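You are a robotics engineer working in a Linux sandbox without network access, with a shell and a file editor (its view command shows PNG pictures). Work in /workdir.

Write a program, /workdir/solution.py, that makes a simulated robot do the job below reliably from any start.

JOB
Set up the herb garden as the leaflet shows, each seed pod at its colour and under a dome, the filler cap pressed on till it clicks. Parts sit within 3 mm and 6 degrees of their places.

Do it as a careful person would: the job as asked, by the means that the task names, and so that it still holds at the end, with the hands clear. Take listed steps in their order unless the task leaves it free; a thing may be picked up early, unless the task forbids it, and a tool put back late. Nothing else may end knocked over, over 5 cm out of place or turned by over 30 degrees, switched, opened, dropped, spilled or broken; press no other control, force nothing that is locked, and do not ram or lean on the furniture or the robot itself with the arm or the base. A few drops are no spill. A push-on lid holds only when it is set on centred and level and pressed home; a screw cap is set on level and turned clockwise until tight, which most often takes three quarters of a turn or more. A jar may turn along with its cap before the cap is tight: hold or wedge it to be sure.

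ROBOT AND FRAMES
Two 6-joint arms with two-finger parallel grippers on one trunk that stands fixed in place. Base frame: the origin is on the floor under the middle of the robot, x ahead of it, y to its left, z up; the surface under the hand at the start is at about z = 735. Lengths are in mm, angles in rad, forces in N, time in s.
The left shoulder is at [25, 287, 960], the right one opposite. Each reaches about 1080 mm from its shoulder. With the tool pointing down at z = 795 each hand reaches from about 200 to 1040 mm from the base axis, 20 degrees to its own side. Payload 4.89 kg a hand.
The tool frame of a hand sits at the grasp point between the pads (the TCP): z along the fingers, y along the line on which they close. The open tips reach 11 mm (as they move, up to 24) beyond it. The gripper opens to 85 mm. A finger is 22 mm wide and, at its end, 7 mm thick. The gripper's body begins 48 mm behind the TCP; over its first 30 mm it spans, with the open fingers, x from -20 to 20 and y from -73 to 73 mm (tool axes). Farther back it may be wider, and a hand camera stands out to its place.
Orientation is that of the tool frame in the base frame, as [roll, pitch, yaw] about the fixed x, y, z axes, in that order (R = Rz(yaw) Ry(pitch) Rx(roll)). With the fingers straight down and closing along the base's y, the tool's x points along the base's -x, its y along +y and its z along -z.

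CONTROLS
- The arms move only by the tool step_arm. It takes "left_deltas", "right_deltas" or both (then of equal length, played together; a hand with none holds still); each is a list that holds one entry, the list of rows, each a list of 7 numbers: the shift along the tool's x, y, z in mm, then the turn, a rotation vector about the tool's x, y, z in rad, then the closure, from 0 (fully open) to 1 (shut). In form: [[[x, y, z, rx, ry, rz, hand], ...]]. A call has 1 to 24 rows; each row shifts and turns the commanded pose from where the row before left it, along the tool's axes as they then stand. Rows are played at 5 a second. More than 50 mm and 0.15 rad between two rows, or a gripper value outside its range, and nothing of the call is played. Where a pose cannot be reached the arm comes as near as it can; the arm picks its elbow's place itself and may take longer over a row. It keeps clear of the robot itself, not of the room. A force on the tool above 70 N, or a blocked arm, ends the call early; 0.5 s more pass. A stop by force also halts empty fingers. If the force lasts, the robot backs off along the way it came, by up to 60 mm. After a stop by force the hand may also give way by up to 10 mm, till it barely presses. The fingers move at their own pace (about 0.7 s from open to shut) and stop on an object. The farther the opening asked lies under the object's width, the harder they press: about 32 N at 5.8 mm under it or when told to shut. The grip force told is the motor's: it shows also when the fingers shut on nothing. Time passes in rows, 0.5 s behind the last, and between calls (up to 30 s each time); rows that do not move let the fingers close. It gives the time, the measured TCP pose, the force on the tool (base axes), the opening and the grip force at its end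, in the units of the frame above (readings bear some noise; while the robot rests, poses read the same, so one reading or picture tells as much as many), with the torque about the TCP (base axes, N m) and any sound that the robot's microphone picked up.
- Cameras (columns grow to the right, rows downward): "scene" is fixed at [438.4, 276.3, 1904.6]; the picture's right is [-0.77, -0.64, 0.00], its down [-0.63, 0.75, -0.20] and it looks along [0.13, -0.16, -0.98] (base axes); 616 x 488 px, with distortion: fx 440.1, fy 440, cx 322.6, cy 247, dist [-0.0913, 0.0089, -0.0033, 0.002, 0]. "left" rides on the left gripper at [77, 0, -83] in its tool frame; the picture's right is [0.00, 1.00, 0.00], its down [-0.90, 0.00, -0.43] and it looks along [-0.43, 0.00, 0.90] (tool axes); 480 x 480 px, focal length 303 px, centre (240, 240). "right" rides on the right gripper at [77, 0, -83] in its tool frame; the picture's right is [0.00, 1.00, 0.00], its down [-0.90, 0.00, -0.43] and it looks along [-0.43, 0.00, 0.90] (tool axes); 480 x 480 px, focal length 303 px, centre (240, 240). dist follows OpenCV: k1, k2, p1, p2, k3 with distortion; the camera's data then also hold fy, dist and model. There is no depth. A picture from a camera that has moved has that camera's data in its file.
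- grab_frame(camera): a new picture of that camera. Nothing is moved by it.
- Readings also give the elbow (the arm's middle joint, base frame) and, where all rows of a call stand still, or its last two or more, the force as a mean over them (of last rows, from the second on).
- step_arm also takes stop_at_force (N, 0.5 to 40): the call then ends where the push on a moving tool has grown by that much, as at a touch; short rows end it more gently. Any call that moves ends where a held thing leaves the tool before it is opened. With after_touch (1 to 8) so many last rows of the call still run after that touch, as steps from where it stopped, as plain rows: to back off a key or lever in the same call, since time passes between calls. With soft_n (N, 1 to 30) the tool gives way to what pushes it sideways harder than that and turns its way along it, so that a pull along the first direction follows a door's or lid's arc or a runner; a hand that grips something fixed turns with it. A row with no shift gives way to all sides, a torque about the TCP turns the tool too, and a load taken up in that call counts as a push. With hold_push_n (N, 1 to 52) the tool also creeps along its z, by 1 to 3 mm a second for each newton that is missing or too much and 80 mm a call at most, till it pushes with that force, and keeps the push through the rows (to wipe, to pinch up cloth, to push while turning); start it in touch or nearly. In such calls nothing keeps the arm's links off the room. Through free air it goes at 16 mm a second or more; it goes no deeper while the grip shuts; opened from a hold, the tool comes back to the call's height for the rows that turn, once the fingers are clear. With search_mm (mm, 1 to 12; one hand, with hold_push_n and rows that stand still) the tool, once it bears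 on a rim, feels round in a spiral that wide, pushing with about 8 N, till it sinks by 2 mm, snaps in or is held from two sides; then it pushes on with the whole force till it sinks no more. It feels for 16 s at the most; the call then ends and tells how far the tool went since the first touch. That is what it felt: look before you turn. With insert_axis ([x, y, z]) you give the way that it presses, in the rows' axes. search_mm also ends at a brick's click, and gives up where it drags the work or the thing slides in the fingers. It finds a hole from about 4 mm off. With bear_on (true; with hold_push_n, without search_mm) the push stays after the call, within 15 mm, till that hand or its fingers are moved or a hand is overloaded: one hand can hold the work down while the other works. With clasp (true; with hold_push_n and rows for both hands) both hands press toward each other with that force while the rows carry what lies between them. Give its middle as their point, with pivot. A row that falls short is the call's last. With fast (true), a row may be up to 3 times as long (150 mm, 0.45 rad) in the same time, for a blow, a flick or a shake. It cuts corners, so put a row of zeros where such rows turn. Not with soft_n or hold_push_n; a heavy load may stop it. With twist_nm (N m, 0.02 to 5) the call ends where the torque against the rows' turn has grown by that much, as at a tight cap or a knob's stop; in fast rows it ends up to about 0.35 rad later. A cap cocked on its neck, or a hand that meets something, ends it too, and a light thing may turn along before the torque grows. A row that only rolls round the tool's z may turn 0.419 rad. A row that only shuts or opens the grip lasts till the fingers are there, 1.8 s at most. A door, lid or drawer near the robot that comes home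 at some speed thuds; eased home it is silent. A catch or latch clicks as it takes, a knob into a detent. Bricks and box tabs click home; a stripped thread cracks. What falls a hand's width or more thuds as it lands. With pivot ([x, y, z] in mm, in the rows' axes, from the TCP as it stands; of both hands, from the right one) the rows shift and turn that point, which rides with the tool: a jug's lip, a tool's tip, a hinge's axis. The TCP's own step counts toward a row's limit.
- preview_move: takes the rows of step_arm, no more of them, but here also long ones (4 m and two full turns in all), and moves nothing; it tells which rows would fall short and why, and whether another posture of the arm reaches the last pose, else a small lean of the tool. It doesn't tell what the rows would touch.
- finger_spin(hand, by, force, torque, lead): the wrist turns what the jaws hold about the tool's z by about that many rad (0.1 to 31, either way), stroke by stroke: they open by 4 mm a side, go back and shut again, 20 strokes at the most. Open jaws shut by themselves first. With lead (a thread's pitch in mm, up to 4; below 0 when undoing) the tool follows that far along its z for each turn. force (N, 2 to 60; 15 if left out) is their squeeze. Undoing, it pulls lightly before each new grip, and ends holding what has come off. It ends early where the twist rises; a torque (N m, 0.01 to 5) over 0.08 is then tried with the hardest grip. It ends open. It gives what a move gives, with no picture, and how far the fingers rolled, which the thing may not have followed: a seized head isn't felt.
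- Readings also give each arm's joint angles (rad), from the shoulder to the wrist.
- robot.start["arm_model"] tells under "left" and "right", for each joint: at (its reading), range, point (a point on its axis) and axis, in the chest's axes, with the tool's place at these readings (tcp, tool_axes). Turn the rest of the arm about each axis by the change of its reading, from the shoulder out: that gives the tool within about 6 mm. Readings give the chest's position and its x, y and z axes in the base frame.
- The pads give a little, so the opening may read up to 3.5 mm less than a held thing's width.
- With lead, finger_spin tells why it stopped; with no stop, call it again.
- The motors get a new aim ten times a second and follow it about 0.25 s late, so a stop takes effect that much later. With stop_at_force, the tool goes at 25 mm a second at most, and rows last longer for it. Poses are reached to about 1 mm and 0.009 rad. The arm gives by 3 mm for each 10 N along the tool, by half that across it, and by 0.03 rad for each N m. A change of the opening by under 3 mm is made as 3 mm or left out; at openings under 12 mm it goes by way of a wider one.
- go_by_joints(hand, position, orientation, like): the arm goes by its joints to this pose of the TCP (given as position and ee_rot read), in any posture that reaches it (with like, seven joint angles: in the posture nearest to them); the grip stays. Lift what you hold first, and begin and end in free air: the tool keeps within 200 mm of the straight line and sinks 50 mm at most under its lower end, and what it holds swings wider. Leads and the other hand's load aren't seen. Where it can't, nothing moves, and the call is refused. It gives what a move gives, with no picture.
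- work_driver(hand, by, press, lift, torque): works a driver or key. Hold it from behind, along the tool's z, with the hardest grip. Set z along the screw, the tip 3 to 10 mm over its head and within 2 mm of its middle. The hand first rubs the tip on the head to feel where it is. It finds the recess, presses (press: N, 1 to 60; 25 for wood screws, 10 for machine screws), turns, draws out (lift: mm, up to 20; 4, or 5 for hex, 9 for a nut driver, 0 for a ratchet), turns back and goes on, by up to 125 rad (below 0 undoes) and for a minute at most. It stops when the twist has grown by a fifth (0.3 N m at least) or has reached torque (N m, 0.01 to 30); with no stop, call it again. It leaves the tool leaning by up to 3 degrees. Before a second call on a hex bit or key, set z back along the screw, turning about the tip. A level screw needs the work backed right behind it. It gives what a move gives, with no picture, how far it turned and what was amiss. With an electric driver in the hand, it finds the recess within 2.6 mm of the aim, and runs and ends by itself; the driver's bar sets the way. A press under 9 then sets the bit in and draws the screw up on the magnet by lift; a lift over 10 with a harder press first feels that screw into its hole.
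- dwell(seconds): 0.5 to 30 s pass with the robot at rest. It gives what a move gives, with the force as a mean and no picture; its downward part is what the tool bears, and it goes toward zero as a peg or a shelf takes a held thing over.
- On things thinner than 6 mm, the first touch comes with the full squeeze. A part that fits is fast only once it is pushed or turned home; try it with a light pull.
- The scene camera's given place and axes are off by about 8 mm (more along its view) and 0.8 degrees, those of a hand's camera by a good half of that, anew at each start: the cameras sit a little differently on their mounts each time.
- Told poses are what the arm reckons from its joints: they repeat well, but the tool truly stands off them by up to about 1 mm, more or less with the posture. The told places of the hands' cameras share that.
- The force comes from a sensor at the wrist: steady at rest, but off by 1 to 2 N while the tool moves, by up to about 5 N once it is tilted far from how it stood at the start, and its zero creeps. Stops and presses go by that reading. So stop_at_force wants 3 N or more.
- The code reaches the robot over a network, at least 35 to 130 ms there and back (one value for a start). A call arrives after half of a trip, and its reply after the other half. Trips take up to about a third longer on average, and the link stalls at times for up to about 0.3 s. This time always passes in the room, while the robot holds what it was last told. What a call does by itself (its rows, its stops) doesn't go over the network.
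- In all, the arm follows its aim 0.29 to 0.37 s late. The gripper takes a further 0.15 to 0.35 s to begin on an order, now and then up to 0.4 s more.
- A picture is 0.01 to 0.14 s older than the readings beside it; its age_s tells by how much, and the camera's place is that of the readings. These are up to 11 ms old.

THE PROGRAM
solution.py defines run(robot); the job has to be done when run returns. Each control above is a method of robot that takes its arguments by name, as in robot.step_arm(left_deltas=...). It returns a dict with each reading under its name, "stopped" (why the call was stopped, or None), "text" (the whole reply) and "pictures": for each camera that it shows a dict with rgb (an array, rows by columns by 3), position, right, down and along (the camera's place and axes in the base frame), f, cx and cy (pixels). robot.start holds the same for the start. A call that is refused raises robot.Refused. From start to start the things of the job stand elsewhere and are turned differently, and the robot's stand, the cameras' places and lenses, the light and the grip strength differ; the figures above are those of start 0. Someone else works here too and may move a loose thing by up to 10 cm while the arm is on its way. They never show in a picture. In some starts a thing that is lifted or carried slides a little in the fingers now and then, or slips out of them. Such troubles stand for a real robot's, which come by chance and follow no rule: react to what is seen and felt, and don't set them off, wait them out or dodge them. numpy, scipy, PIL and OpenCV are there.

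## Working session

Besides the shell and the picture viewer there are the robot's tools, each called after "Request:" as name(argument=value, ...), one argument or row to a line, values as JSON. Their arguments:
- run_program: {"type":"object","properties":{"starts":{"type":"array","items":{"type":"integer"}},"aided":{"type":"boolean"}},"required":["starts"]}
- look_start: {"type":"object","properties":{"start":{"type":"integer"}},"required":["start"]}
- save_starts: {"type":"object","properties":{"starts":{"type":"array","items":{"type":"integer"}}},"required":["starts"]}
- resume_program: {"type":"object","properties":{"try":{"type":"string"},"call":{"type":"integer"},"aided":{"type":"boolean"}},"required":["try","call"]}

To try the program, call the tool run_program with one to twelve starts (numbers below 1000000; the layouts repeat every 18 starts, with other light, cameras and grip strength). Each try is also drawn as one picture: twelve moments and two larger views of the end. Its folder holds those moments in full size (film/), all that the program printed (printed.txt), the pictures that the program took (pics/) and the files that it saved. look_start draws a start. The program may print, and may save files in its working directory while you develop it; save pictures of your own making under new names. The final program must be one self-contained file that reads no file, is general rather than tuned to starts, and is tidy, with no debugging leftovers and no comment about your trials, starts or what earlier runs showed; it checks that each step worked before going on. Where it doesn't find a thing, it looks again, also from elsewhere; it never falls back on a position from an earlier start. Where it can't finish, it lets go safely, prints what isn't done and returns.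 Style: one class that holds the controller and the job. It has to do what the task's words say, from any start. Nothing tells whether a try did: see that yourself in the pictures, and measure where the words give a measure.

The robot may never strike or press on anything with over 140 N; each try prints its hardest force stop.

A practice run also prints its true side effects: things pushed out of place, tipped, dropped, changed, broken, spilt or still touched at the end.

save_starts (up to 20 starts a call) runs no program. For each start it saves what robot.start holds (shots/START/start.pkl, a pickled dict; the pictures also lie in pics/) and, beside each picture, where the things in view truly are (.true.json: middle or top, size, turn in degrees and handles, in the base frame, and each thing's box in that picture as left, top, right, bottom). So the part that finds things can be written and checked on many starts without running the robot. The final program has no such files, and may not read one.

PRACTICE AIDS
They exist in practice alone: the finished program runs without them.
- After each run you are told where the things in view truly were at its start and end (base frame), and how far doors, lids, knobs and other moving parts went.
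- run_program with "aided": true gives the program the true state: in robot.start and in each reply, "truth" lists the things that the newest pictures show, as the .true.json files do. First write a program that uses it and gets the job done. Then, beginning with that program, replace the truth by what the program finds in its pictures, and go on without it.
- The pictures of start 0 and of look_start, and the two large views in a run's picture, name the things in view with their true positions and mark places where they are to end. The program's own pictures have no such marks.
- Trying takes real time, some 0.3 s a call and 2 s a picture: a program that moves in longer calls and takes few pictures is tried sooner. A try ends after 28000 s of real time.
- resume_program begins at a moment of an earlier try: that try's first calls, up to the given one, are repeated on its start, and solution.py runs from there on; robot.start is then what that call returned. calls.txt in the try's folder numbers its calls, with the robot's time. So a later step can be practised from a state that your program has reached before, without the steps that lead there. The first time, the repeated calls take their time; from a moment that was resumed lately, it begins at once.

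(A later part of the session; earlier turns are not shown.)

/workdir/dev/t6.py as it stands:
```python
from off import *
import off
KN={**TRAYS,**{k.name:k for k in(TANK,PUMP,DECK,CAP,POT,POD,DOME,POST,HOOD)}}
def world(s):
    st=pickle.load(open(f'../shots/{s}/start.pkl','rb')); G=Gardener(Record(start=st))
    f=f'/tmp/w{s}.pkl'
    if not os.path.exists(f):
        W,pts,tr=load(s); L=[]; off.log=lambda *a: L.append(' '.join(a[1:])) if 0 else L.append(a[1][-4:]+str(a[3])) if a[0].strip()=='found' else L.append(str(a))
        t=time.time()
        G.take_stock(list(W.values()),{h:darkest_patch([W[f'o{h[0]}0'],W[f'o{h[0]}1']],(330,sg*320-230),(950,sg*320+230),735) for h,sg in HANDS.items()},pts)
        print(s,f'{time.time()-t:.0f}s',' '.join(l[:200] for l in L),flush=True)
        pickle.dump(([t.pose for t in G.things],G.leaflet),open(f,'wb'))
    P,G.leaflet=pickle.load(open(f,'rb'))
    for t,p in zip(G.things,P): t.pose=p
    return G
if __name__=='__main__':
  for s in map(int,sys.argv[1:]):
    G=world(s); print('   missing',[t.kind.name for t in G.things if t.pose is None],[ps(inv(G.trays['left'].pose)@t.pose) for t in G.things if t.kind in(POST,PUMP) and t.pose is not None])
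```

```bash
cd /workdir/dev; cat src/35_calib* src/40_move* src/50_see*
```

```text
def crossing(pose_1, rays_1, pose_2, rays_2):
    """For pairs of rays from two cameras: the angle by which they miss, and the nearer way to where they meet."""
    base = pose_2[:3, 3] - pose_1[:3, 3]
    normal = np.cross(rays_1, rays_2)
    square = (normal ** 2).sum(1) + 1e-12
    way_1, way_2 = ((np.cross(base, other) * normal).sum(1) / square for other in (rays_2, rays_1))
    return normal @ base / np.sqrt(square) / (np.hypot(way_1, way_2) + 1e-6), way_1, way_2


def mount_from_pads(views):
    """How a camera sits off its told mount, going by the open fingers, which alone stay sharp in its mean picture."""
    mean = make_view(np.mean([view.rgb for view in views], 0), CAMERA, views[0].f, views[0].centre)
    pads, across = open_pads(), np.arange(-12.6, 12.7, 0.9)
    shifts = grid(across, across, np.arange(-21, 22, 1.2)) @ CAMERA[:3, :3].T
    pose = likeliest(pads, [frame()], shifts, [mean])
    pose = fit(pads, pose, [mean], NOTHING, ANY_WAY * (1, 1, 1, 0.1, 0.1, 0.1), (2.5, 2, 1.5, 1.5))
    log('   pads', pose[:3, 3], np.array(match(pads, pose, [mean], NOTHING)))  #D
    return inv(CAMERA) @ inv(pose) @ CAMERA


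def calibrate(views):
    """How a hand's camera sits off its told mount, and the points in the room that its views share."""
    sift = cv2.SIFT_create(1500, contrastThreshold=0.01, enable_precise_upscale=True)
    features = []
    for view in views:
        grey = greyscale(view.rgb.mean(2))
        keys, descriptors = sift.detectAndCompute(grey, None)
        if len(keys) > 2:
            features.append((view, np.array([key.pt for key in keys]), descriptors))

    def meet(pair, mount):
        one, pixels_1, two, pixels_2 = pair
        pose_1, pose_2 = one.told @ mount, two.told @ mount
        miss, way_1, way_2 = crossing(pose_1, rays(one, pixels_1, pose_1), pose_2, rays(two, pixels_2, pose_2))
        return miss * one.f, np.minimum(way_1, way_2), pose_1[:3, 3] + way_1[:, None] * rays(one, pixels_1, pose_1)

    first_guess, pairs = mount_from_pads(views), []
    for (one, pixels_1, first), (two, pixels_2, second) in combinations(features, 2):
        matches = np.array([(a.queryIdx, a.trainIdx) for a, b in cv2.BFMatcher().knnMatch(first, second, k=2)
                            if a.distance < 0.75 * b.distance], int).reshape(-1, 2)
        a, b = pixels_1[matches[:, 0]], pixels_2[matches[:, 1]]
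        miss, way, _ = meet((one, a, two, b), first_guess)
        keep = (np.abs(miss) < 4) & (way > 170) & (way < 8 * spacing(one.told, two.told))
        if keep.sum() > 5:
            pairs.append((one, a[keep], two, b[keep]))

    def mounted(milliradians):
        return nudged(first_guess, np.r_[0, 0, 0, milliradians / 1000], apply(inv(CAMERA), (0, 0, -8)))

    def misses(milliradians):
        return np.concatenate([meet(pair, mounted(milliradians))[0] for pair in pairs] + [milliradians / 2])

    amounts = least_squares(misses, np.zeros(3), loss='cauchy', f_scale=0.6).x
    mount = mounted(amounts)
    log('   mount', amounts, sum(len(p[1]) for p in pairs))  #D
    points = [place[np.abs(miss) < 0.8] for miss, _, place in (meet(pair, mount) for pair in pairs)]
    return mount, np.vstack(points + [np.zeros((0, 3))])


def upright_board(points, floor):
    """A solid round the steep plane in which most of the points lie, down to the floor."""
    if len(points) < 12:
        return NOTHING
    a, b, c = points[np.random.default_rng(0).integers(len(points), size=(3, 400))]
    normals = unit(np.cross(b - a, c - a))
    inside = np.abs(points @ normals.T - (a * normals).sum(1)) < 5
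    points = points[inside[:, (inside.sum(0) * (norm(normals[:, :2], axis=1) > 0.6)).argmax()]]
    points = points[(norm(points[:, None] - points, axis=2) < 50).sum(1) > 4]
    if len(points) < 12:
        return NOTHING
    normal = np.linalg.svd(points - points.mean(0), full_matrices=False)[2][2]
    across = unit(np.cross(normal, UP))
    pose = frame(points.mean(0), np.c_[across, normal, np.cross(across, normal)])
    x, _, z = apply(inv(pose), points).T
    foot = (floor - pose[2, 3]) / pose[2, 2]
    return placed(np.array([solid((x.min() + x.max()) / 2, 0, np.ptp(x) + 60, 14, foot, z.max() + 30)]), pose)


class Gardener:
    """Drives the robot, keeps track of the parts and puts them together."""

    def __init__(self, robot):
        self.robot, self.reading, self.heard = robot, robot.start, ''
        self.aim = {hand: self.measured(hand) for hand in HANDS}
        self.opening = dict.fromkeys(HANDS, WIDE_OPEN)
        self.mount = dict.fromkeys(HANDS, frame())
        self.table, self.leaflet = 735.0, NOTHING
        self.steps = leaflet_steps()
        self.things = [Record(kind=kind, pose=None, last_seen=None, sought_at=None, misses=0)
                       for kind in (*TRAYS.values(), TANK, *(step.kind for step in self.steps))]
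        self.trays, self.tank = dict(zip(TRAYS, self.things)), self.things[2]
        self.held = None
        self.inspected = None

    # ------------------------------------------------------------ moving

    def measured(self, hand):
        axes = Rotation.from_euler('xyz', self.reading[hand + '_ee_rot']).as_matrix()
        return frame(self.reading[hand + '_position'], axes)

    def width(self, hand):
        return self.reading[hand + '_grip_width']

    def force(self, hand):
        return np.array(self.reading[hand + '_contact_force'])

    def load(self, hand):
        """The thing that a hand holds, if any."""
        return self.held.thing if self.held and self.held.hand == hand else None

    def play(self, hand, rows, **options):
        """Plays rows of shifts and turns; tells whether they ran to their end."""
        rows = [[*row, 1 - self.opening[hand] / WIDE_OPEN] for row in np.asarray(rows).tolist()]
        for first in range(0, len(rows), 24):
            try:
                self.reading = self.robot.step_arm(**{hand + '_deltas': [rows[first:first + 24]]}, **options)
            except self.robot.Refused as refusal:
                raise Mishap(f'a move was refused: {refusal}') from refusal
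            self.heard += str(self.reading.get('heard') or '')
            if self.reading['stopped']:
                if 'changed by as much' not in self.reading['stopped']: log('   stop:', self.reading['stopped'][:200], self.force(hand))  #D
                return False
        return True

    def move(self, hand, *goals, stride=45, **options):
        """Moves through the poses and comes to rest; tells whether the hand got there."""
        legs = [path(hand, start, end, stride) for start, end in zip((self.aim[hand], *goals), goals)]
        poses = np.vstack([[self.aim[hand]], *legs, [goals[-1]] * 2])
        arrived = self.play(hand, rows_along(poses), **options)
        tool = self.measured(hand)
        if arrived and spacing(tool, poses[-1]) < 6 + 0.4 * norm(self.force(hand)):
            self.aim[hand] = poses[-1]
        else:
            if arrived: log('   SHORT', ps(poses[-1]), ps(tool), self.reading['text'][:300])  #D
            self.aim[hand], arrived = tool, False
        if self.load(hand):
            self.check_grip(settle=not arrived)
        return arrived

    def set_fingers(self, hand, opening):
        self.opening[hand] = float(np.clip(opening, 0, WIDE_OPEN))
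        self.play(hand, np.zeros((4, 6)))

    def gripping(self, hand):
        return self.width(hand) > 3 and self.reading[hand + '_grasp_force'] > 4

    def check_grip(self, settle):
        """Keeps track of the held thing, or of where it fell from."""
        hand, thing = self.held.hand, self.held.thing
        thing.pose = self.measured(hand) @ thing.in_hand
        if settle:
            self.set_fingers(hand, self.opening[hand])
        if not self.gripping(hand):
            self.held = None
            self.lose(thing)
            self.move(hand, raised(self.aim[hand], max(self.table + 260 - self.aim[hand][2, 3], 20)), stride=20)
            raise Mishap(f'the {thing.kind.name} slipped out of the fingers')

    def travel(self, hand, goal):
        """Goes to a pose in free air, over whatever is in the way but no higher."""
        start, load = self.aim[hand], self.load(hand)
        solids, points = self.room(load).solids, hand_shape(round(self.width(hand))).points[::3]
        if load:
            points = np.vstack([points, apply(load.in_hand, load.kind.points[::2])])

        def clearance(tool):
            return min(distances(solids, apply(tool, points), 18).min(),
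                       distances(solids, arm(hand, tool).joints, 88).min() - 70)

        needed = min(clearance(start), clearance(goal)) - 1
        for level in np.arange(min(start[2, 3], goal[2, 3], self.table + 400), self.table + 480, 20):
            out, back = (raised(pose, max(level - pose[2, 3], 0)) for pose in (start, goal))
            if all(clearance(tool) > needed for tool in sweep(hand, out, back, 2 * len(path(hand, out, back, 35)))):
                break
        if not self.move(hand, out, back, goal, stride=32 if load else 45):
            raise Mishap(f'the {hand} hand was stopped on its way')

    def stand_aside(self, hand):
        """Lifts a hand away to its own side."""
        rest = tool_down((430, 560 * HANDS[hand], self.table + 440))
        if self.load(hand):
            x, y, _ = self.trays[hand].last_seen
            rest = frame((0.8 * x, y + 120 * HANDS[hand], self.table + 330), self.aim[hand][:3, :3])
        if spacing(self.aim[hand], rest) > 10:
            self.travel(hand, rest)

    def take_turn(self, hand):
        """Clears the table for one hand."""
        self.stand_aside(OTHER[hand])

    # ------------------------------------------------------------ knowing where things are

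    def located(self, *without):
        return [thing for thing in self.things if thing.pose is not None and thing not in without]

    def missing(self, kind=None):
        return [thing for thing in self.things if thing.pose is None and kind in (None, thing.kind)]

    def garden(self):
        """The tank and the parts that are in their places."""
        return [self.tank, *(step.part for step in self.steps if step.part)]

    def loose(self, kind=None):
        """The parts that are not yet in their places."""
        garden = self.garden()
        return [thing for thing in self.things if thing.kind.grasps and thing not in garden and kind in (None, thing.kind)]

    def opaque(self, *without):
        return np.vstack([self.leaflet, *(placed(thing.kind.solids, thing.pose)
                                          for thing in self.located(*without) if not thing.kind.clear)])

    def seat(self, step):
        """Where the part of a step belongs."""
        base = step.base
        return (self.tank.pose if base is None else base.part.pose if base.part else self.seat(base)) @ step.offset

    def floor_under(self, point):
        trays = [tray.pose[2, 3] + TRAY_FLOOR for tray in self.trays.values() if tray.pose is not None
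                 and (np.abs(apply(inv(tray.pose), point)[:2]) < tray.kind.size[:2] / 2).all()]
        return max(trays, default=self.table)

    def lose(self, thing):
        log('   LOST', thing.kind.name, ps(thing.pose))  #D
        thing.last_seen, thing.pose, thing.sought_at = middle_of(thing), None, None

    def clashes(self, kind, pose):
        """Whether a thing in this pose would be inside the table or another thing."""
        def exposed(kind, pose):
            return apply(pose, kind.points[kind.points[:, 2] >= kind.nests * (tilt_of(pose) < 15)])

        def inside(solids, points):
            return (distances(solids, points, 0) < -2.5).sum() > 1

        middle = apply(pose, kind.middle)
        at_seat = self.tank.pose is not None and any(norm(middle - apply(self.seat(step), kind.middle)) < 25
                                                     for step in self.steps if step.kind is kind)
        return (apply(pose, kind.points)[:, 2].min() < self.table - 6
                or any(other.kind is kind and norm(middle - middle_of(other)) < 15 for other in self.located())
                or any(inside(placed(kind.solids, pose), exposed(other.kind, other.pose))
                       or inside(placed(other.kind.solids, other.pose), exposed(kind, pose))
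                       for other in self.located(*self.garden() * at_seat)))

    # ------------------------------------------------------------ looking

    def snap(self, hand):
        picture = self.robot.grab_frame(camera=hand)['pictures'][hand]
        view = view_of(picture, self.width(hand))
        view.pose, view.tool = view.told @ self.mount[hand], view.told @ inv(CAMERA)
        keep_view(self, hand, view, picture)  #D
        self.aim[hand] = frame(view.tool[:3, 3], self.aim[hand][:3, :3])
        return view

    def look_at(self, hand, target, angles, distance):
        """Pictures of a spot from each (yaw, lean), taken from above anything that may stand there."""
        hand, views = OTHER[hand] if self.load(hand) else hand, []
        self.take_turn(hand)
        self.opening[hand] = WIDE_OPEN
        for yaw, lean in angles:
            self.travel(hand, viewpoint(hand, target, distance, yaw * HANDS[hand], lean, self.table + 255))
            views.append(self.snap(hand))
        return views

    def evidence(self, kind, pose, views, others):
        """How well the views bear out that a thing has this pose."""
        near = views_of(apply(pose, kind.middle), views, 5)
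        edges = match(kind, pose, near, others)[0] + shift_scores(kind, pose, np.zeros((1, 3)), near)[0]
        return edges / 2 if len(near) > 1 else 0

    def judge(self, kind, poses, views):
        """The poses refined, each with its evidence."""
        others = self.opaque()
        for pose in poses:
            near, upright = views_of(apply(pose, kind.middle), views, 5), tilt_of(pose) < 0.01
            pose = fit(kind, pose, near, others, UPRIGHT if upright else ANY_WAY)
            above = pose[2, 3] - self.floor_under(pose[:3, 3])
            if upright and kind.grasps and abs(above) < 5:
                pose = fit(kind, raised(pose, -above), near, others, SLIDING, (2, 1.5))
            yield Record(pose=pose, score=self.evidence(kind, pose, views, others))

    def candidates(self, kind, centre, radius, views):
        """Batches of likely poses for things of a kind: standing, lying, at their seats, on top of other things."""
        low, high = np.array(centre[:2]) - radius, np.array(centre[:2]) + radius
        floor, count = self.table + TRAY_FLOOR / 2, 3 if kind.size[0] > 200 else 20
        yield search(kind, [frame()], low, high, floor, views, count)
        if kind is POST:
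            near = views_of(np.array([*centre[:2], floor]), views, 7)
            yield [pose for point, along in straight_lines(near, self.table, self.located(), self.opaque(), 10)
                   for pose in poses_along(kind, point, along, views_of(point, views, 5))]
        elif kind.lying:
            yield search(kind, kind.lying, low, high, floor, views, count)
        if kind.grasps and self.tank.pose is not None:
            seats = [self.seat(step) for step in self.steps if step.kind is kind and not step.part]
            yield [perched(kind, seat, views) for seat in seats if norm(seat[:2, 3] - centre[:2]) < radius]
            for thing in self.located():
                for level in thing.kind.shelves if tilt_of(thing.pose) < 5 else ():
                    outline_points = apply(thing.pose, thing.kind.points)[:, :2]
                    first, last = np.maximum(low, outline_points.min(0)), np.minimum(high, outline_points.max(0))
                    for rests in ([frame()], kind.lying) if (first < last).all() else ():
                        yield search(kind, rests, first, last, thing.pose[2, 3] + level, views, 4) if rests else []

    def adopt(self, kind, findings, least, views):
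        """Takes the best findings with at least this score for the missing things of a kind."""
        for found in sorted(findings, key=lambda found: -found.score):
            if found.score > least and self.missing(kind) and not self.clashes(kind, found.pose):
                thing = self.missing(kind)[0]
                thing.pose = found.pose
                log('   found', kind.name, ps(found.pose), round(found.score, 2))  #D
                if kind is POD:
                    thing.hue = hue(apply(found.pose, POD_TOP), views, self.opaque())

    def find(self, kind, centre, radius, views):
        """Looks in the views for the missing things of a kind."""
        findings = []
        for poses in self.candidates(kind, centre, radius, views) if self.missing(kind) else ():
            findings += self.judge(kind, poses, views)
            self.adopt(kind, findings, kind.proof + 0.05, views)
            if not self.missing(kind):
                break
        self.adopt(kind, findings, kind.proof, views)
        if self.missing(kind): log('   not found', kind.name, [(ps(f.pose), round(f.score, 2)) for f in sorted(findings, key=lambda f: -f.score) if not self.clashes(kind, f.pose)][:2])  #D

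    def look_for(self, thing, attempt):
        """Looks for a thing where it was last seen, and then all over the table, from other sides at each attempt."""
        angles = np.array(ALL_SIDES) + (20 * (attempt % 3 - 1), 0)
        places = [(thing.last_seen, 130), *((np.array([620, y, self.table]), 280) for y in (0, 350, -350))]
        for centre, radius in [places[0], *sorted(places[1:], key=lambda place: norm(place[0] - thing.last_seen))]:
            target = np.array([*centre[:2], self.table + 30])
            views = self.look_at('left' if centre[1] > 0 else 'right', target, angles, 230 + 0.7 * radius)
            for other in self.located(*self.garden()):
                if other.kind.grasps and norm(middle_of(other)[:2] - centre[:2]) < radius:
                    if 0 != self.evidence(other.kind, other.pose, views, self.opaque(other)) < 0.6 * other.kind.proof:
                        self.lose(other)
            for kind in dict.fromkeys(other.kind for other in self.missing()):
                self.find(kind, centre, radius, views)
            if thing.pose is not None:
                return
        raise Mishap(f'the {thing.kind.name} is nowhere to be seen')

    def survey(self):
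        """Pictures both trays and the tank, calibrates the cameras on them, and finds what they show."""
        views, centres, points = [], {}, []
        for hand in HANDS:
            self.move(hand, raised(self.aim[hand], self.table + 415 - self.aim[hand][2, 3]))
        for hand, side in HANDS.items():
            self.take_turn(hand)
            own = []
            for x in (740, 420):
                self.travel(hand, tool_down((x, 250 * side, self.table + 415)))
                own.append(self.snap(hand))
            centres[hand] = darkest_patch(own, (330, 320 * side - 230), (950, 320 * side + 230), self.table)
            own += self.look_at(hand, centres[hand] + 15 * UP, ALL_SIDES, 370)
            self.mount[hand], seen = calibrate(own)
            for view in own:
                view.pose = view.told @ self.mount[hand]
            views += own
            points.append(seen)
        self.take_stock(views, centres, np.vstack(points))

    def take_stock(self, views, centres, points):
        """Finds the leaflet, the trays, the tank and the parts in the survey's views."""
        above = points[:, 2] - self.table
        self.leaflet = upright_board(points[(above > 85) & (above < 330) & (norm(points[:, :2], axis=1) < 1350)], self.table)
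        for hand, tray in self.trays.items():
            tray.last_seen = centres[hand]
            self.find(tray.kind, centres[hand], 70, views)
        self.tank.last_seen = sum(centres.values()) / 2
        self.find(TANK, self.tank.last_seen, 150, views)
        for kind, hand in STOCK:
            tray, large = self.trays[hand].pose, kind.size[0] > 200
            centre = centres[hand] if tray is None else apply(tray, (0, 91 * large, 0))
            for thing in self.missing(kind):
                thing.last_seen = centre
            self.find(kind, centre, 70 if large else 240, views)

    # ------------------------------------------------------------ checking the garden

    def register(self, views, freedom=UPRIGHT, start=None):
        """Moves the garden as a whole to where the views show it; tells whether they do."""
        garden, tank = self.garden(), self.tank.pose
        whole = shape([as_piece(thing.kind.seated, inv(tank) @ thing.pose) for thing in garden if not thing.kind.clear])
        others = self.opaque(*garden)
        pose = fit(whole, tank if start is None else start(whole), views, others, freedom)
        score, count = match(whole, pose, views, others)
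        log(f'   register v{views[-1].n} {score:.2f}/{count} d={(pose[:3, 3] - tank[:3, 3]).round(1)} yaw {yaw_of(pose) - yaw_of(tank):.2f}')  #D
        for thing in garden if score > 0.33 and count > 25 else ():
            thing.pose = pose @ inv(tank) @ thing.pose
        return score > 0.33 or count < 60

    def in_place(self, step, pose):
        """Whether a part in this pose sits as the step wants it."""
        kind, seat = step.kind, self.seat(step)
        off = apply(inv(seat) @ pose, kind.middle) - kind.middle
        yaw = (yaw_of(inv(seat) @ pose) + 45) % kind.period - 45 if kind.period else 0
        return max(norm(off[:2]), off[2], -off[2] / 2) < kind.leeway and abs(yaw) < 5 and tilt_of(pose) < 6

    def sits(self, step, views):
        """Measures a seated part again; tells whether it is in its place, as far as the views show it."""
        thing, kind, others = step.part, step.kind.seated, self.opaque(step.part)
        freedom = SLIDING if len(views) == 1 else ANY_WAY if kind in (POST, HOOD) else UPRIGHT
        pose = fit(kind, thing.pose, views, others, freedom, (3, 2, 1.5))
        score, count = match(kind, pose, views, others)
        fine = score > kind.seated_proof and self.in_place(step, pose)
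        note_seat(self, step, pose, score, count, fine, views)  #D
        if fine and count > 60 and len(views) > 1:
            thing.pose = raised(pose, thing.pose[2, 3] - pose[2, 3])
        return fine or count < 25

    def inspect(self, hand):
        """Measures the garden from three sides; gives the steps whose parts are not in their places."""
        centre = apply(self.tank.pose, (0, 10, 60 + 45 * (self.loose(POST) == [])))
        views = self.look_at(hand, centre, THREE_SIDES, 270)
        if not self.register(views):
            self.register(views, start=lambda whole: search(whole, [frame()], centre[:2] - 130, centre[:2] + 130,
                                                            self.table, views, 1)[0])
            raise Mishap('the tank is not where it was')
        for step in self.steps:
            if step.kind is POD and step.base.base.part and len(self.loose(POD)) == len(HOLES):
                strip = STRIP + (step.base.offset[0, 3], 0, 0)
                step.hue = hue(apply(step.base.base.part.pose, strip), views, self.opaque())
        return [step for step in self.steps if step.part and not self.sits(step, views)]
```

```bash
cd /workdir/dev; cat src/60_plan* src/70_handle*
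```

```text
    # ------------------------------------------------------------ planning

    def room(self, *without, also=()):
        """Everything that a hand has to keep clear of, as solids and as points on edges."""
        furniture = np.vstack([BEAM, self.leaflet])
        solids, points = [furniture, placed(TABLE_TOP, frame(UP * self.table))], [np.zeros((0, 3))]
        for thing in (*self.located(*without), *also):
            wobbly = thing in self.loose(POST) and tilt_of(thing.pose) < 20
            solids.append(placed(grown(thing.kind.solids, 3 * wobbly), thing.pose))
            points.append(apply(thing.pose, thing.kind.points))
        return Record(solids=np.vstack(solids), points=np.vstack(points), furniture=furniture)

    def way_out(self, thing, *without):
        """The least step aside after which a thing can be lifted past the others, or None if it is covered."""
        own, points = placed(thing.kind.solids, thing.pose), apply(thing.pose, thing.kind.points)
        others = [other for other in self.located(thing, *without) if other in self.loose()]
        solids = np.vstack([NOTHING, *(placed(other.kind.solids, other.pose) for other in others)])
        edges = np.vstack([points[:0], *(apply(other.pose, other.kind.points) for other in others)])
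        edges = edges[((edges > points.min(0) - 15) & (edges < points.max(0) + 15))[:, :2].all(1)]
        everything = self.room(thing, *without).solids

        def overlap(shift):
            return -min(distances(solids, points + shift, 0).min(), distances(own, edges - shift, 0).min(initial=0))

        for step in [np.zeros(3)] + [np.r_[size * way, 3] for size in (6, 12) for way in CIRCLE[::3]]:
            if step.any() and distances(everything, points + step, 0).min() < 0:
                continue
            if all(overlap(step + lift * UP) <= (0 if step.any() else 1.5) for lift in range(4, 80, 4)):
                return step
        return None

    def plan(self, thing, start, goal, *without):
        """The roomiest way to carry a thing from start to goal in one grasp; its cost is infinite if there is none."""
        kind, best, known = thing.kind, Record(cost=np.inf), {}
        aside = self.way_out(thing, *without) if start is thing.pose else np.zeros(3)
        if aside is None:
            return best
        rooms = [self.room(thing, *without, also=[Record(kind=kind, pose=pose)]) for pose in (start, goal)]
        tops = [apply(pose, kind.points)[:, 2].max() for pose in (start, goal)]

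        def stop(hand, tool, width, end):
            """At one end of the way: the cost, how far to open, and the shift that takes the open fingers clear."""
            key = (hand, width, end, np.round(tool + 1e-4, 2).astype(np.float32).tobytes())
            if key not in known:
                away = unit(UP - tool[2, 1] * tool[:3, 1]) * max(tops[end] - tool[2, 3] + 55, 60)
                cost, opening = strain(hand, tool), None
                if cost < np.inf:
                    crowd, opening = min((crowding(hand, tool, width + slack, rooms[end]), width + slack)
                                         for slack in (5, 9, 16))
                    free = crowd < np.inf and all(crowding(hand, frame(share * away) @ tool, opening, rooms[end]) < np.inf
                                                  for share in (0.15, 0.35, 0.6, 1))
                    cost += crowd if free else np.inf
                known[key] = Record(cost=cost, opening=opening, away=away)
            return known[key]

        goals = [goal @ turn('z', yaw) for yaw in range(0, 360, kind.period or 15)]
        nearer = min(HANDS, key=lambda hand: norm(self.trays[hand].last_seen - start[:3, 3]))
        options = [(grasp.cost + 25 * (hand != nearer), hand, grasp) for hand in HANDS for grasp in kind.grasps]
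        if self.held and start is self.held.thing.pose:
            options = [(0, self.held.hand, Record(pose=inv(thing.in_hand), width=self.held.grasp.width))]
        bounds = [cost + strain(hand, start @ grasp.pose) + leaning(goal @ grasp.pose) for cost, hand, grasp in options]
        for index in np.argsort(bounds):
            cost, hand, grasp = options[index]
            if bounds[index] + 3 >= best.cost:
                break
            pick = stop(hand, start @ grasp.pose, grasp.width, 0)
            for end in goals if cost + pick.cost < best.cost else ():
                place = stop(hand, end @ grasp.pose, grasp.width, 1)
                if cost + pick.cost + place.cost < best.cost:
                    best = Record(cost=cost + pick.cost + place.cost, thing=thing, hand=hand, grasp=grasp,
                                  pick=pick, place=place, aside=aside, goal=end, step=None)
        return best

    def free_spots(self, thing):
        """For each way in which a thing can rest, the best place on the table to put it down for a while."""
        kind, room = thing.kind, self.room(thing)
        behind = self.leaflet[:, :2] + np.outer((-1, 1), self.leaflet[:, 3] * self.leaflet[:, [7, 10]]).reshape(-1, 2)
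        hull = ConvexHull(np.vstack([room.points[::5, :2], behind]))
        spots = grid(np.arange(330, 900, 20), np.arange(-600, 600, 20), [self.table])
        solids = room.solids[room.solids[:, 2] > self.table]
        for rest in kind.lying + [frame()] * (kind is not POST):
            for yaw in range(0, 360 if tilt_of(rest) > 1 else kind.period or 1, 45):
                pose = turn('z', yaw) @ rest
                corners = apply(pose, kind.middle + kind.size * grid((-0.5, 0.5), (-0.5, 0.5), (-0.5, -0.2, 0.2, 0.5)))
                points = (spots[:, None] + corners).reshape(-1, 3)
                on_table = (points[:, :2] @ hull.equations[:, :2].T + hull.equations[:, 2]).max(1) < 0
                space = (distances(solids, points, 70) * on_table).reshape(len(spots), -1).min(1)
                best = np.argmax(space - 0.05 * norm(spots - thing.pose[:3, 3], axis=1))
                if space[best] > 12:
                    yield frame(spots[best]) @ pose

    def plan_parking(self, thing, *without):
        """The best move of a thing to a free spot, with the cost of its move from there to its seat added."""
        seat = self.seat(next(step for step in self.steps if step.kind is thing.kind and not step.part))
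        best = Record(cost=np.inf)
        for spot in self.free_spots(thing):
            move = self.plan(thing, thing.pose, spot, *without)
            if move.cost + EXTRA_MOVE < best.cost:
                onward = self.plan(thing, spot, seat, *without).cost
                move.cost += EXTRA_MOVE + (min(onward, 1000) if self.held else onward)
                best = min(best, move, key=cost_of)
        return best

    def parts_for(self, step):
        """The loose parts that would do for a step: for a seed pod, the one with the colour of its strip."""
        parts = [thing for thing in self.loose(step.kind) if thing.pose is not None]
        if step.kind is POD and parts:
            waiting = [other for other in self.steps if other.kind is POD and not other.part]
            likeness = np.array([[other.hue @ pod.hue for pod in parts] for other in waiting])
            parts = [parts[pod] for row, pod in zip(*linear_sum_assignment(-likeness)) if waiting[row] is step]
        return parts

    def next_move(self, step):
        """A move that does the step, or else one that prepares it: to get a better grasp or to make room."""
        seat, best = self.seat(step), Record(cost=np.inf)
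        parts = sorted(self.parts_for(step), key=lambda thing: tilt_of(thing.pose))
        if self.held:
            thing = self.held.thing
            if thing in parts and thing.misses < 2:
                best = self.plan(thing, thing.pose, seat)
                best.step = step
            return best if best.cost < np.inf else self.plan_parking(thing)
        for thing in parts:
            if best.cost > ROOMY / 2:
                best = min(best, self.plan(thing, thing.pose, seat), key=cost_of)
        best.step = step
        for thing in parts if best.cost > ROOMY else ():
            best = min(best, self.plan_parking(thing), key=cost_of)
            for other in self.located(thing):
                if other in self.loose() and distances(placed(other.kind.solids, other.pose),
                                                       apply(thing.pose, thing.kind.points), 80).min() < 80:
                    eased = self.plan(thing, thing.pose, seat, other).cost
                    if eased + EXTRA_MOVE < best.cost:
                        move = self.plan_parking(other)
                        move.cost += eased - EXTRA_MOVE
                        best = min(best, move, key=cost_of)
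        return best

    # ------------------------------------------------------------ handling

    def confirm(self, thing, view):
        """Updates where a thing is from a close view; tells whether it is still about where it was."""
        kind, others, near = thing.kind, self.opaque(thing), np.arange(-8, 8.1, 0.8)
        pose = fit(kind, likeliest(kind, [thing.pose], grid(near, near, [0]), [view], 0.008), [view], others, SLIDING,
                   (3, 2, 1.5))
        there = match(kind, pose, [view], others)[0] > 0.75 * kind.proof
        note_fit(self, 'confirm', thing, pose, view)  #D
        if there:
            thing.pose = pose
        return there

    def check_hold(self, thing, view):
        """Updates how a held thing sits in the hand, if it looks different; gives how far it has moved."""
        looks, others = thing.looks, self.opaque(thing)
        before = view.tool @ thing.in_hand
        now = slid(looks, before, view, others)
        gain = match(looks, now, [view], others)[0] - match(looks, before, [view], others)[0]
        moved = norm(apply(now, looks.points) - apply(before, looks.points), axis=1).max()
        note_hold(self, thing, before, now, gain, moved, view)  #D
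        changed = gain > 0.2 and moved > 1.5 or looks.large and gain > 0 and moved < 3
        thing.pose = now if changed else before
        thing.in_hand = inv(view.tool) @ thing.pose
        note_fit(self, 'held', thing, thing.pose, view)  #D
        return moved * changed

    def let_go(self, hand, stop):
        """Opens the fingers as far as there is room and takes them clear."""
        self.held = None
        self.set_fingers(hand, stop.opening)
        self.move(hand, frame(stop.away) @ self.aim[hand], stride=15)

    def pick_up(self, move):
        hand, thing, grasp = move.hand, move.thing, move.grasp
        name, planned = thing.kind.name, thing.pose
        self.take_turn(hand)
        self.opening[hand] = move.pick.opening
        self.travel(hand, frame(move.pick.away) @ thing.pose @ grasp.pose)
        if not self.confirm(thing, self.snap(hand)) or spacing(planned, thing.pose) > 4:
            self.lose(thing)
            raise Mishap(f'the {name} is not where it was')
        tool = thing.pose @ grasp.pose
        arrived = self.move(hand, frame(0.8 * move.pick.away) @ tool, tool, stride=5, stop_at_force=5)
        if arrived:
            self.set_fingers(hand, grasp.width - thing.kind.squeeze)
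        log('   grip', arrived, self.width(hand), self.reading[hand + '_grasp_force'], self.force(hand))  #D
        if not (arrived and self.gripping(hand) and self.width(hand) < grasp.width + 2.5):
            self.let_go(hand, move.pick)
            self.lose(thing)
            raise Mishap(f'the fingers did not get hold of the {name}')
        view = self.snap(hand)
        thing.in_hand = frame(apply(inv(view.tool), tool[:3, 3]) * (1, 0, 1)) @ inv(grasp.pose)
        thing.pose = view.tool @ thing.in_hand
        # One close view places a small part less well than the grasp does, so only later changes of its looks count.
        thing.looks = thing.kind if thing.kind.large else as_seen(thing.kind, thing.pose, view, self.opaque(thing))
        self.check_hold(thing, view)  #D
        self.held, thing.misses = move, 0
        tool = frame(move.aside) @ self.aim[hand]
        self.move(hand, tool, raised(tool, 30), stride=10)

    def lower(self, hand, tool, margin, feel):
        """Lowers a held thing till it bears on something; tells whether that is within a margin above the pose.

        With feel, a part that stops short of its seat is moved round in a small spiral till it goes in.
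        """
        touched = not self.move(hand, raised(tool, -12), stride=2.5, stop_at_force=4)
        log('   touch', touched, round(self.aim[hand][2, 3] - tool[2, 3], 1), self.force(hand), self.width(hand), self.reading[hand + '_grasp_force'])  #D
        if touched and feel and self.aim[hand][2, 3] > tool[2, 3] + margin:
            self.play(hand, np.zeros((3, 6)), hold_push_n=10, search_mm=5, insert_axis=(-tool[2, :3]).tolist())
            self.aim[hand] = self.measured(hand)
            log('   search', ((self.aim[hand][:3, 3] - tool[:3, 3]) @ tool[:3, :3]).round(1), self.force(hand), (self.reading['stopped'] or '')[28:50], self.reading.get(f'the {hand} tool went since the first touch'), round(angle_between(tool[:3, 2], self.aim[hand][:3, 2]), 1))  #D
            self.check_grip(settle=True)
        return touched and self.aim[hand][2, 3] <= tool[2, 3] + margin

    def set_down(self, move):
        """Brings the held thing to its seat or to a free spot, aiming by the camera and lowering by touch."""
        hand, thing, step = move.hand, move.thing, move.step
        name, entry, goal = thing.kind.name, thing.kind.entry if step else 4, move.goal
        spin = inv(self.seat(step)) @ goal if step else None
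        self.take_turn(hand)
        self.travel(hand, raised(goal @ inv(thing.in_hand), entry + 16))
        for _ in range(3):
            view = self.snap(hand)
            if self.check_hold(thing, view) > 12:
                return
            if step and not self.register([view], UPRIGHT / (8, 8, 30, 300)):
                raise Mishap('the tank is not where it was')
            goal = self.seat(step) @ spin if step else goal
            tool = goal @ inv(thing.pose) @ self.aim[hand]
            log('   aim', (goal[:3, 3] - thing.pose[:3, 3]) @ tool[:3, :3], self.width(hand))  #D
            aimed = norm((goal - thing.pose)[:2, 3]) < 0.7
            self.move(hand, raised(tool, entry + 7), stride=10)
            if aimed or not step:
                break
        self.heard, proud = '', CAP_STROKE * (step is not None and thing.kind is CAP)
        if not self.lower(hand, raised(tool, proud), min(entry / 2, 5) if step else 8, step is not None):
            thing.misses += 1
            self.move(hand, raised(tool, entry + 20), stride=5)
            raise Mishap(f'the {name} did not go down into its place')
        self.let_go(hand, move.place)
        thing.pose, thing.misses = goal, 0
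        if step:
            self.finish(hand, step, thing)
            if not self.sits(step, [self.snap(hand)]):
                self.inspected = None
        else:
            self.lose(thing)

    def finish(self, hand, step, thing):
        """Counts a step as done with this part; the cap has to click first."""
        thing.pose = self.seat(step)
        if thing.kind is CAP and 'snap' not in self.heard:
            self.press_home(hand, thing)
            if 'snap' not in self.heard:
                thing.misses += 1
                self.lose(thing)
                raise Mishap('the filler cap did not click')
        step.part = thing

    def press_home(self, hand, cap):
        """Presses the cap with the shut fingertips, a little harder each time, till it clicks."""
        tool = min((tool_down(apply(cap.pose, UP * (CAP.size[2] + CAP_STROKE + tip_reach(0))), yaw) for yaw in ALL_ROUND),
                   key=lambda tool: strain(hand, tool))
        self.take_turn(hand)
        self.set_fingers(hand, 0)
        self.travel(hand, raised(tool, 25))
        note_fit(self, 'cap', cap, fit(CAP, raised(cap.pose, CAP_STROKE), [view := self.snap(hand)], self.opaque(cap), ANY_WAY[:, 2:3]), view)  #D
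        for depth in np.arange(0, 32, 2.5):
            if 'snap' in self.heard or self.force(hand)[2] > 55 or not self.move(hand, raised(tool, -depth), stride=3):
                break
            log('   press', depth, round(self.measured(hand)[2, 3] - tool[2, 3], 1), self.force(hand), self.heard)  #D
        self.move(hand, raised(tool, 55), stride=10)
        self.set_fingers(hand, WIDE_OPEN)

    # ------------------------------------------------------------ the job

    def check_work(self, hand):
        """Inspects the garden; a part that is amiss counts as loose again, unless it is fast or under others."""
        latest = [step.kind for step in self.steps if step.part][-1:]
        amiss = [step for step in self.inspect(hand) if step.kind in (*latest, DOME) and step.kind is not CAP]
        for step in amiss:
            self.lose(step.part)
            step.part = None
        if amiss:
            raise Mishap(f'the {amiss[0].kind.name} does not sit right')

    def advance(self, step):
        """Does the next thing that a step needs."""
        if self.tank.last_seen is None:
            return self.survey()
        if not self.held:
            for thing in self.missing():
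                if thing.kind in (TANK, step.kind) or thing.sought_at is not step.kind:
                    thing.sought_at = step.kind
                    return self.look_for(thing, step.tries)
            for thing in self.parts_for(step):
                if thing.misses < 2 and self.in_place(step, thing.pose):
                    self.inspected = None
                    return self.finish('left', step, thing)
        move = self.next_move(step)
        note_move(move)  #D
        hand = move.hand if move.cost < np.inf else 'left'
        if self.inspected != (hand, step.kind):
            self.check_work(hand)
            self.inspected = (hand, step.kind)
        elif move.cost == np.inf:
            for thing in () if self.held else self.parts_for(step):
                self.lose(thing)
            raise Mishap(f'there is no way to bring the {step.kind.name} to its place')
        else:
            if not self.held:
                self.pick_up(move)
            self.set_down(move)

    def work(self):
        """Takes the steps in their order, then checks the last; gives what stopped the work, if anything did."""
        while True:
            step = next((step for step in self.steps if not step.part), None)
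            counted = step or self.steps[-1]
            checkpoint(self, counted)  #D
            counted.tries += 1
            try:
                if not step:
                    return self.check_work('right')
                self.advance(step)
            except Mishap as mishap:
                log('   MISHAP', mishap)  #D
                if counted.tries > PATIENCE:
                    return mishap
                if self.held:
                    self.inspected = None
            if counted.tries > 2 * PATIENCE:
                return Mishap(f'the {counted.kind.name} took too many tries')

    def withdraw(self):
        """Puts down whatever is still held, on a free spot if it can, and takes both hands away."""
        with suppress(Mishap):
            move = self.held and self.plan_parking(self.held.thing)
            if move and move.cost < np.inf:
                self.set_down(move)
        with suppress(Mishap):
            if self.held:
                hand, tool = self.held.hand, self.aim[self.held.hand]
                self.move(hand, raised(tool, self.table - tool[2, 3]), stride=5, stop_at_force=4)
                self.let_go(hand, Record(opening=self.held.pick.opening, away=120 * UP))
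        for hand in HANDS:
            with suppress(Mishap):
                self.stand_aside(hand)

    def run(self):
        resume(self)  #D
        trouble = self.work()
        self.withdraw()
        if trouble:
            print(f'Stopped: {trouble}. Not done:', ', '.join(step.kind.name for step in self.steps if not step.part))
        else:
            print('The herb garden is set up.')


def run(robot):
    Gardener(robot).run()
```

```bash
cd /workdir/dev; cat build.py; cat lg.sh; cat ed.py; cat rv.py; ls; ls /workdir /workdir/runs 2>/dev/null | head -80
```

```text
import sys,glob,re
a=dict(x.split('=') for x in sys.argv[1:])
s=''.join(open(f).read() for f in sorted(glob.glob('/workdir/dev/src/*.py')))
if 'final' in a:
    s=''.join(l for l in s.splitlines(True) if not l.rstrip().endswith('#D'))
else:
    r=(a['run'],int(a['call'])) if 'run' in a else None
    s+=f"\nRESUME={r}\nSTOP_AT={a.get('stop',99)}\n"+open('/workdir/dev/debug.py').read()+(open(a['extra']).read() if 'extra' in a else '')
compile(s,'s','exec'); open('/workdir/solution.py','w').write(s); print(len(s.splitlines()),'lines')
#!/bin/bash
# lg.sh run from to [width]
awk "/== step $2 /{p=1} /== step $3 /{p=0} p" /workdir/runs/$1*/log.txt | grep -v -e 'sits.*x3.*[0-9] $' -e '0.00/0' -e '^left' -e '^right' -e '== ' -e 'stop: stopped in row 3' | sed -e 's/^ *//' -e 's/d=\[0. 0. 0.\] r=\[0. 0. 0.\]//' -e 's/  */ /g' -e 's/stopped in row 3 .*commanded pose is now the measured one \[.time: [0-9.]*.,/SANK/' -e 's/the [a-z]* tool went since the first touch//' | uniq | cut -c1-${4:-120}
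import glob
def rep(old,new,count=1):
    hits=[f for f in sorted(glob.glob('/workdir/dev/src/*.py'))+['/workdir/dev/debug.py'] if old in open(f).read()]
    n=sum(open(f).read().count(old) for f in hits)
    assert n==count,(n,old)
    for f in hits:
        s=open(f).read(); open(f,'w').write(s.replace(old,new))
def block(start,end,new):
    hits=[f for f in sorted(glob.glob('/workdir/dev/src/*.py')) if start in open(f).read()]
    assert len(hits)==1,(hits,start)
    s=open(hits[0]).read(); assert s.count(start)==1,start
    a=s.index(start); b=s.index(end,a+1) if end else len(s)
    open(hits[0],'w').write(s[:a]+new+s[b:])
from off import *
KN={**TRAYS,**{k.name:k for k in(TANK,PUMP,DECK,CAP,POT,POD,DOME,POST,HOOD)}}
class Run:
    def __init__(s,name):
        s.d=glob.glob(f'/workdir/runs/{name}*')[0]; s.meta,s.fits=pickle.load(open(s.d+'/meta.pkl','rb'))
    def view(s,n):
        m=s.meta[n]; v=view_of(dict(m,rgb=cv2.imread(f'{s.d}/v/{n}.png')[...,::-1]),85); v.hand=m['hand']; v.fingers=m['fingers']; v.pose=v.told@m['mount']; v.n=n; v.tool=v.told@inv(CAMERA); return v
    def raw(s,n): return gam(cv2.imread(f'{s.d}/v/{n}.png')[::-1,::-1,::-1])
    def crop(s,i,size=380,pad=40):
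        f=s.fits[i]; return crop(KN[f['kind']],f['pose'],s.view(f['view']),size,f['others'],pad)
if __name__=='__main__':
    R=Run(sys.argv[1]); a=sys.argv[3:]
    mont([cv2.resize(R.raw(int(x[1:])),(400,400),interpolation=cv2.INTER_AREA) if x[0]=='v' else R.crop(int(x),400) for x in a],int(sys.argv[2]),labels=a)
def recal(R,ns):
    V=[R.view(n) for n in ns]; M={h:calibrate([v for v in V if v.hand==h])[0] for h in HANDS}
    for m in R.meta: m['mount']=M[m['hand']]
ba.py
base.py
base2.py
build.py
cal004.pkl
debug.py
dims.py
dims2.py
dims3.py
ed.py
f1.py
f10.py
f11.py
f2.py
f3.py
f4.py
f5.py
f6.py
f7.py
f8.py
f9.py
geo.py
h1.py
lg.sh
mont.py
o1.py
o2.py
off.py
refine.py
rv.py
src
t1.py
t2.py
t3.py
t3b.py
t4.py
t5.py
t6.py
t7.py
t8.py
t9.py
/workdir:
dev
pics
runs
shots
solution.py
start0
tr.py

/workdir/runs:
002_start13
003_start0
004_start0
005_start0
006_start1
006_start10
006_start11
006_start12
006_start2
006_start3
006_start4
006_start5
006_start6
006_start7
006_start8
006_start9
007_start0
008_start6
009_start1
009_start6
010_start1
010_start6
011_start0
011_start10
011_start2
011_start3
011_start7
011_start8
```

```bash
cd /workdir/dev; cat harness* 2>/dev/null | head -150; cat t7.py
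```

```text
from t6 import *
Gardener.parts_for=lambda self,step:self.loose(step.kind)[:1] if step.kind is POD else self.loose(step.kind)
for s in map(int,sys.argv[1:]):
    G=world(s); out=f'== {s} '; t=time.time()
    for st in G.steps:
        for k in range(4):
            m=G.next_move(st)
            if m.cost==np.inf: out+=f'\n  !! {st.kind.name} FAIL\n'; th=G.parts_for(st)[0]; th.pose=G.seat(st); st.part=th; break
            a,b=(angle_between((p@m.grasp.pose)[:3,2],-UP) for p in (m.thing.pose,m.goal))
            if m.step and m.cost<16: out+=f'{m.cost:.0f} '
            else: out+=f'[{m.thing.kind.name[-4:]}{"" if m.step else " PARK"+ps(m.goal)} {m.hand[0]} c{m.cost:.0f} ({m.pick.cost:.0f},{m.place.cost:.0f}) w{m.grasp.width} l{a:.0f}/{b:.0f}] '
            m.thing.pose=m.goal
            if m.step: st.part=m.thing; break
    print(out,f'{time.time()-t:.0f}s',flush=True)
```

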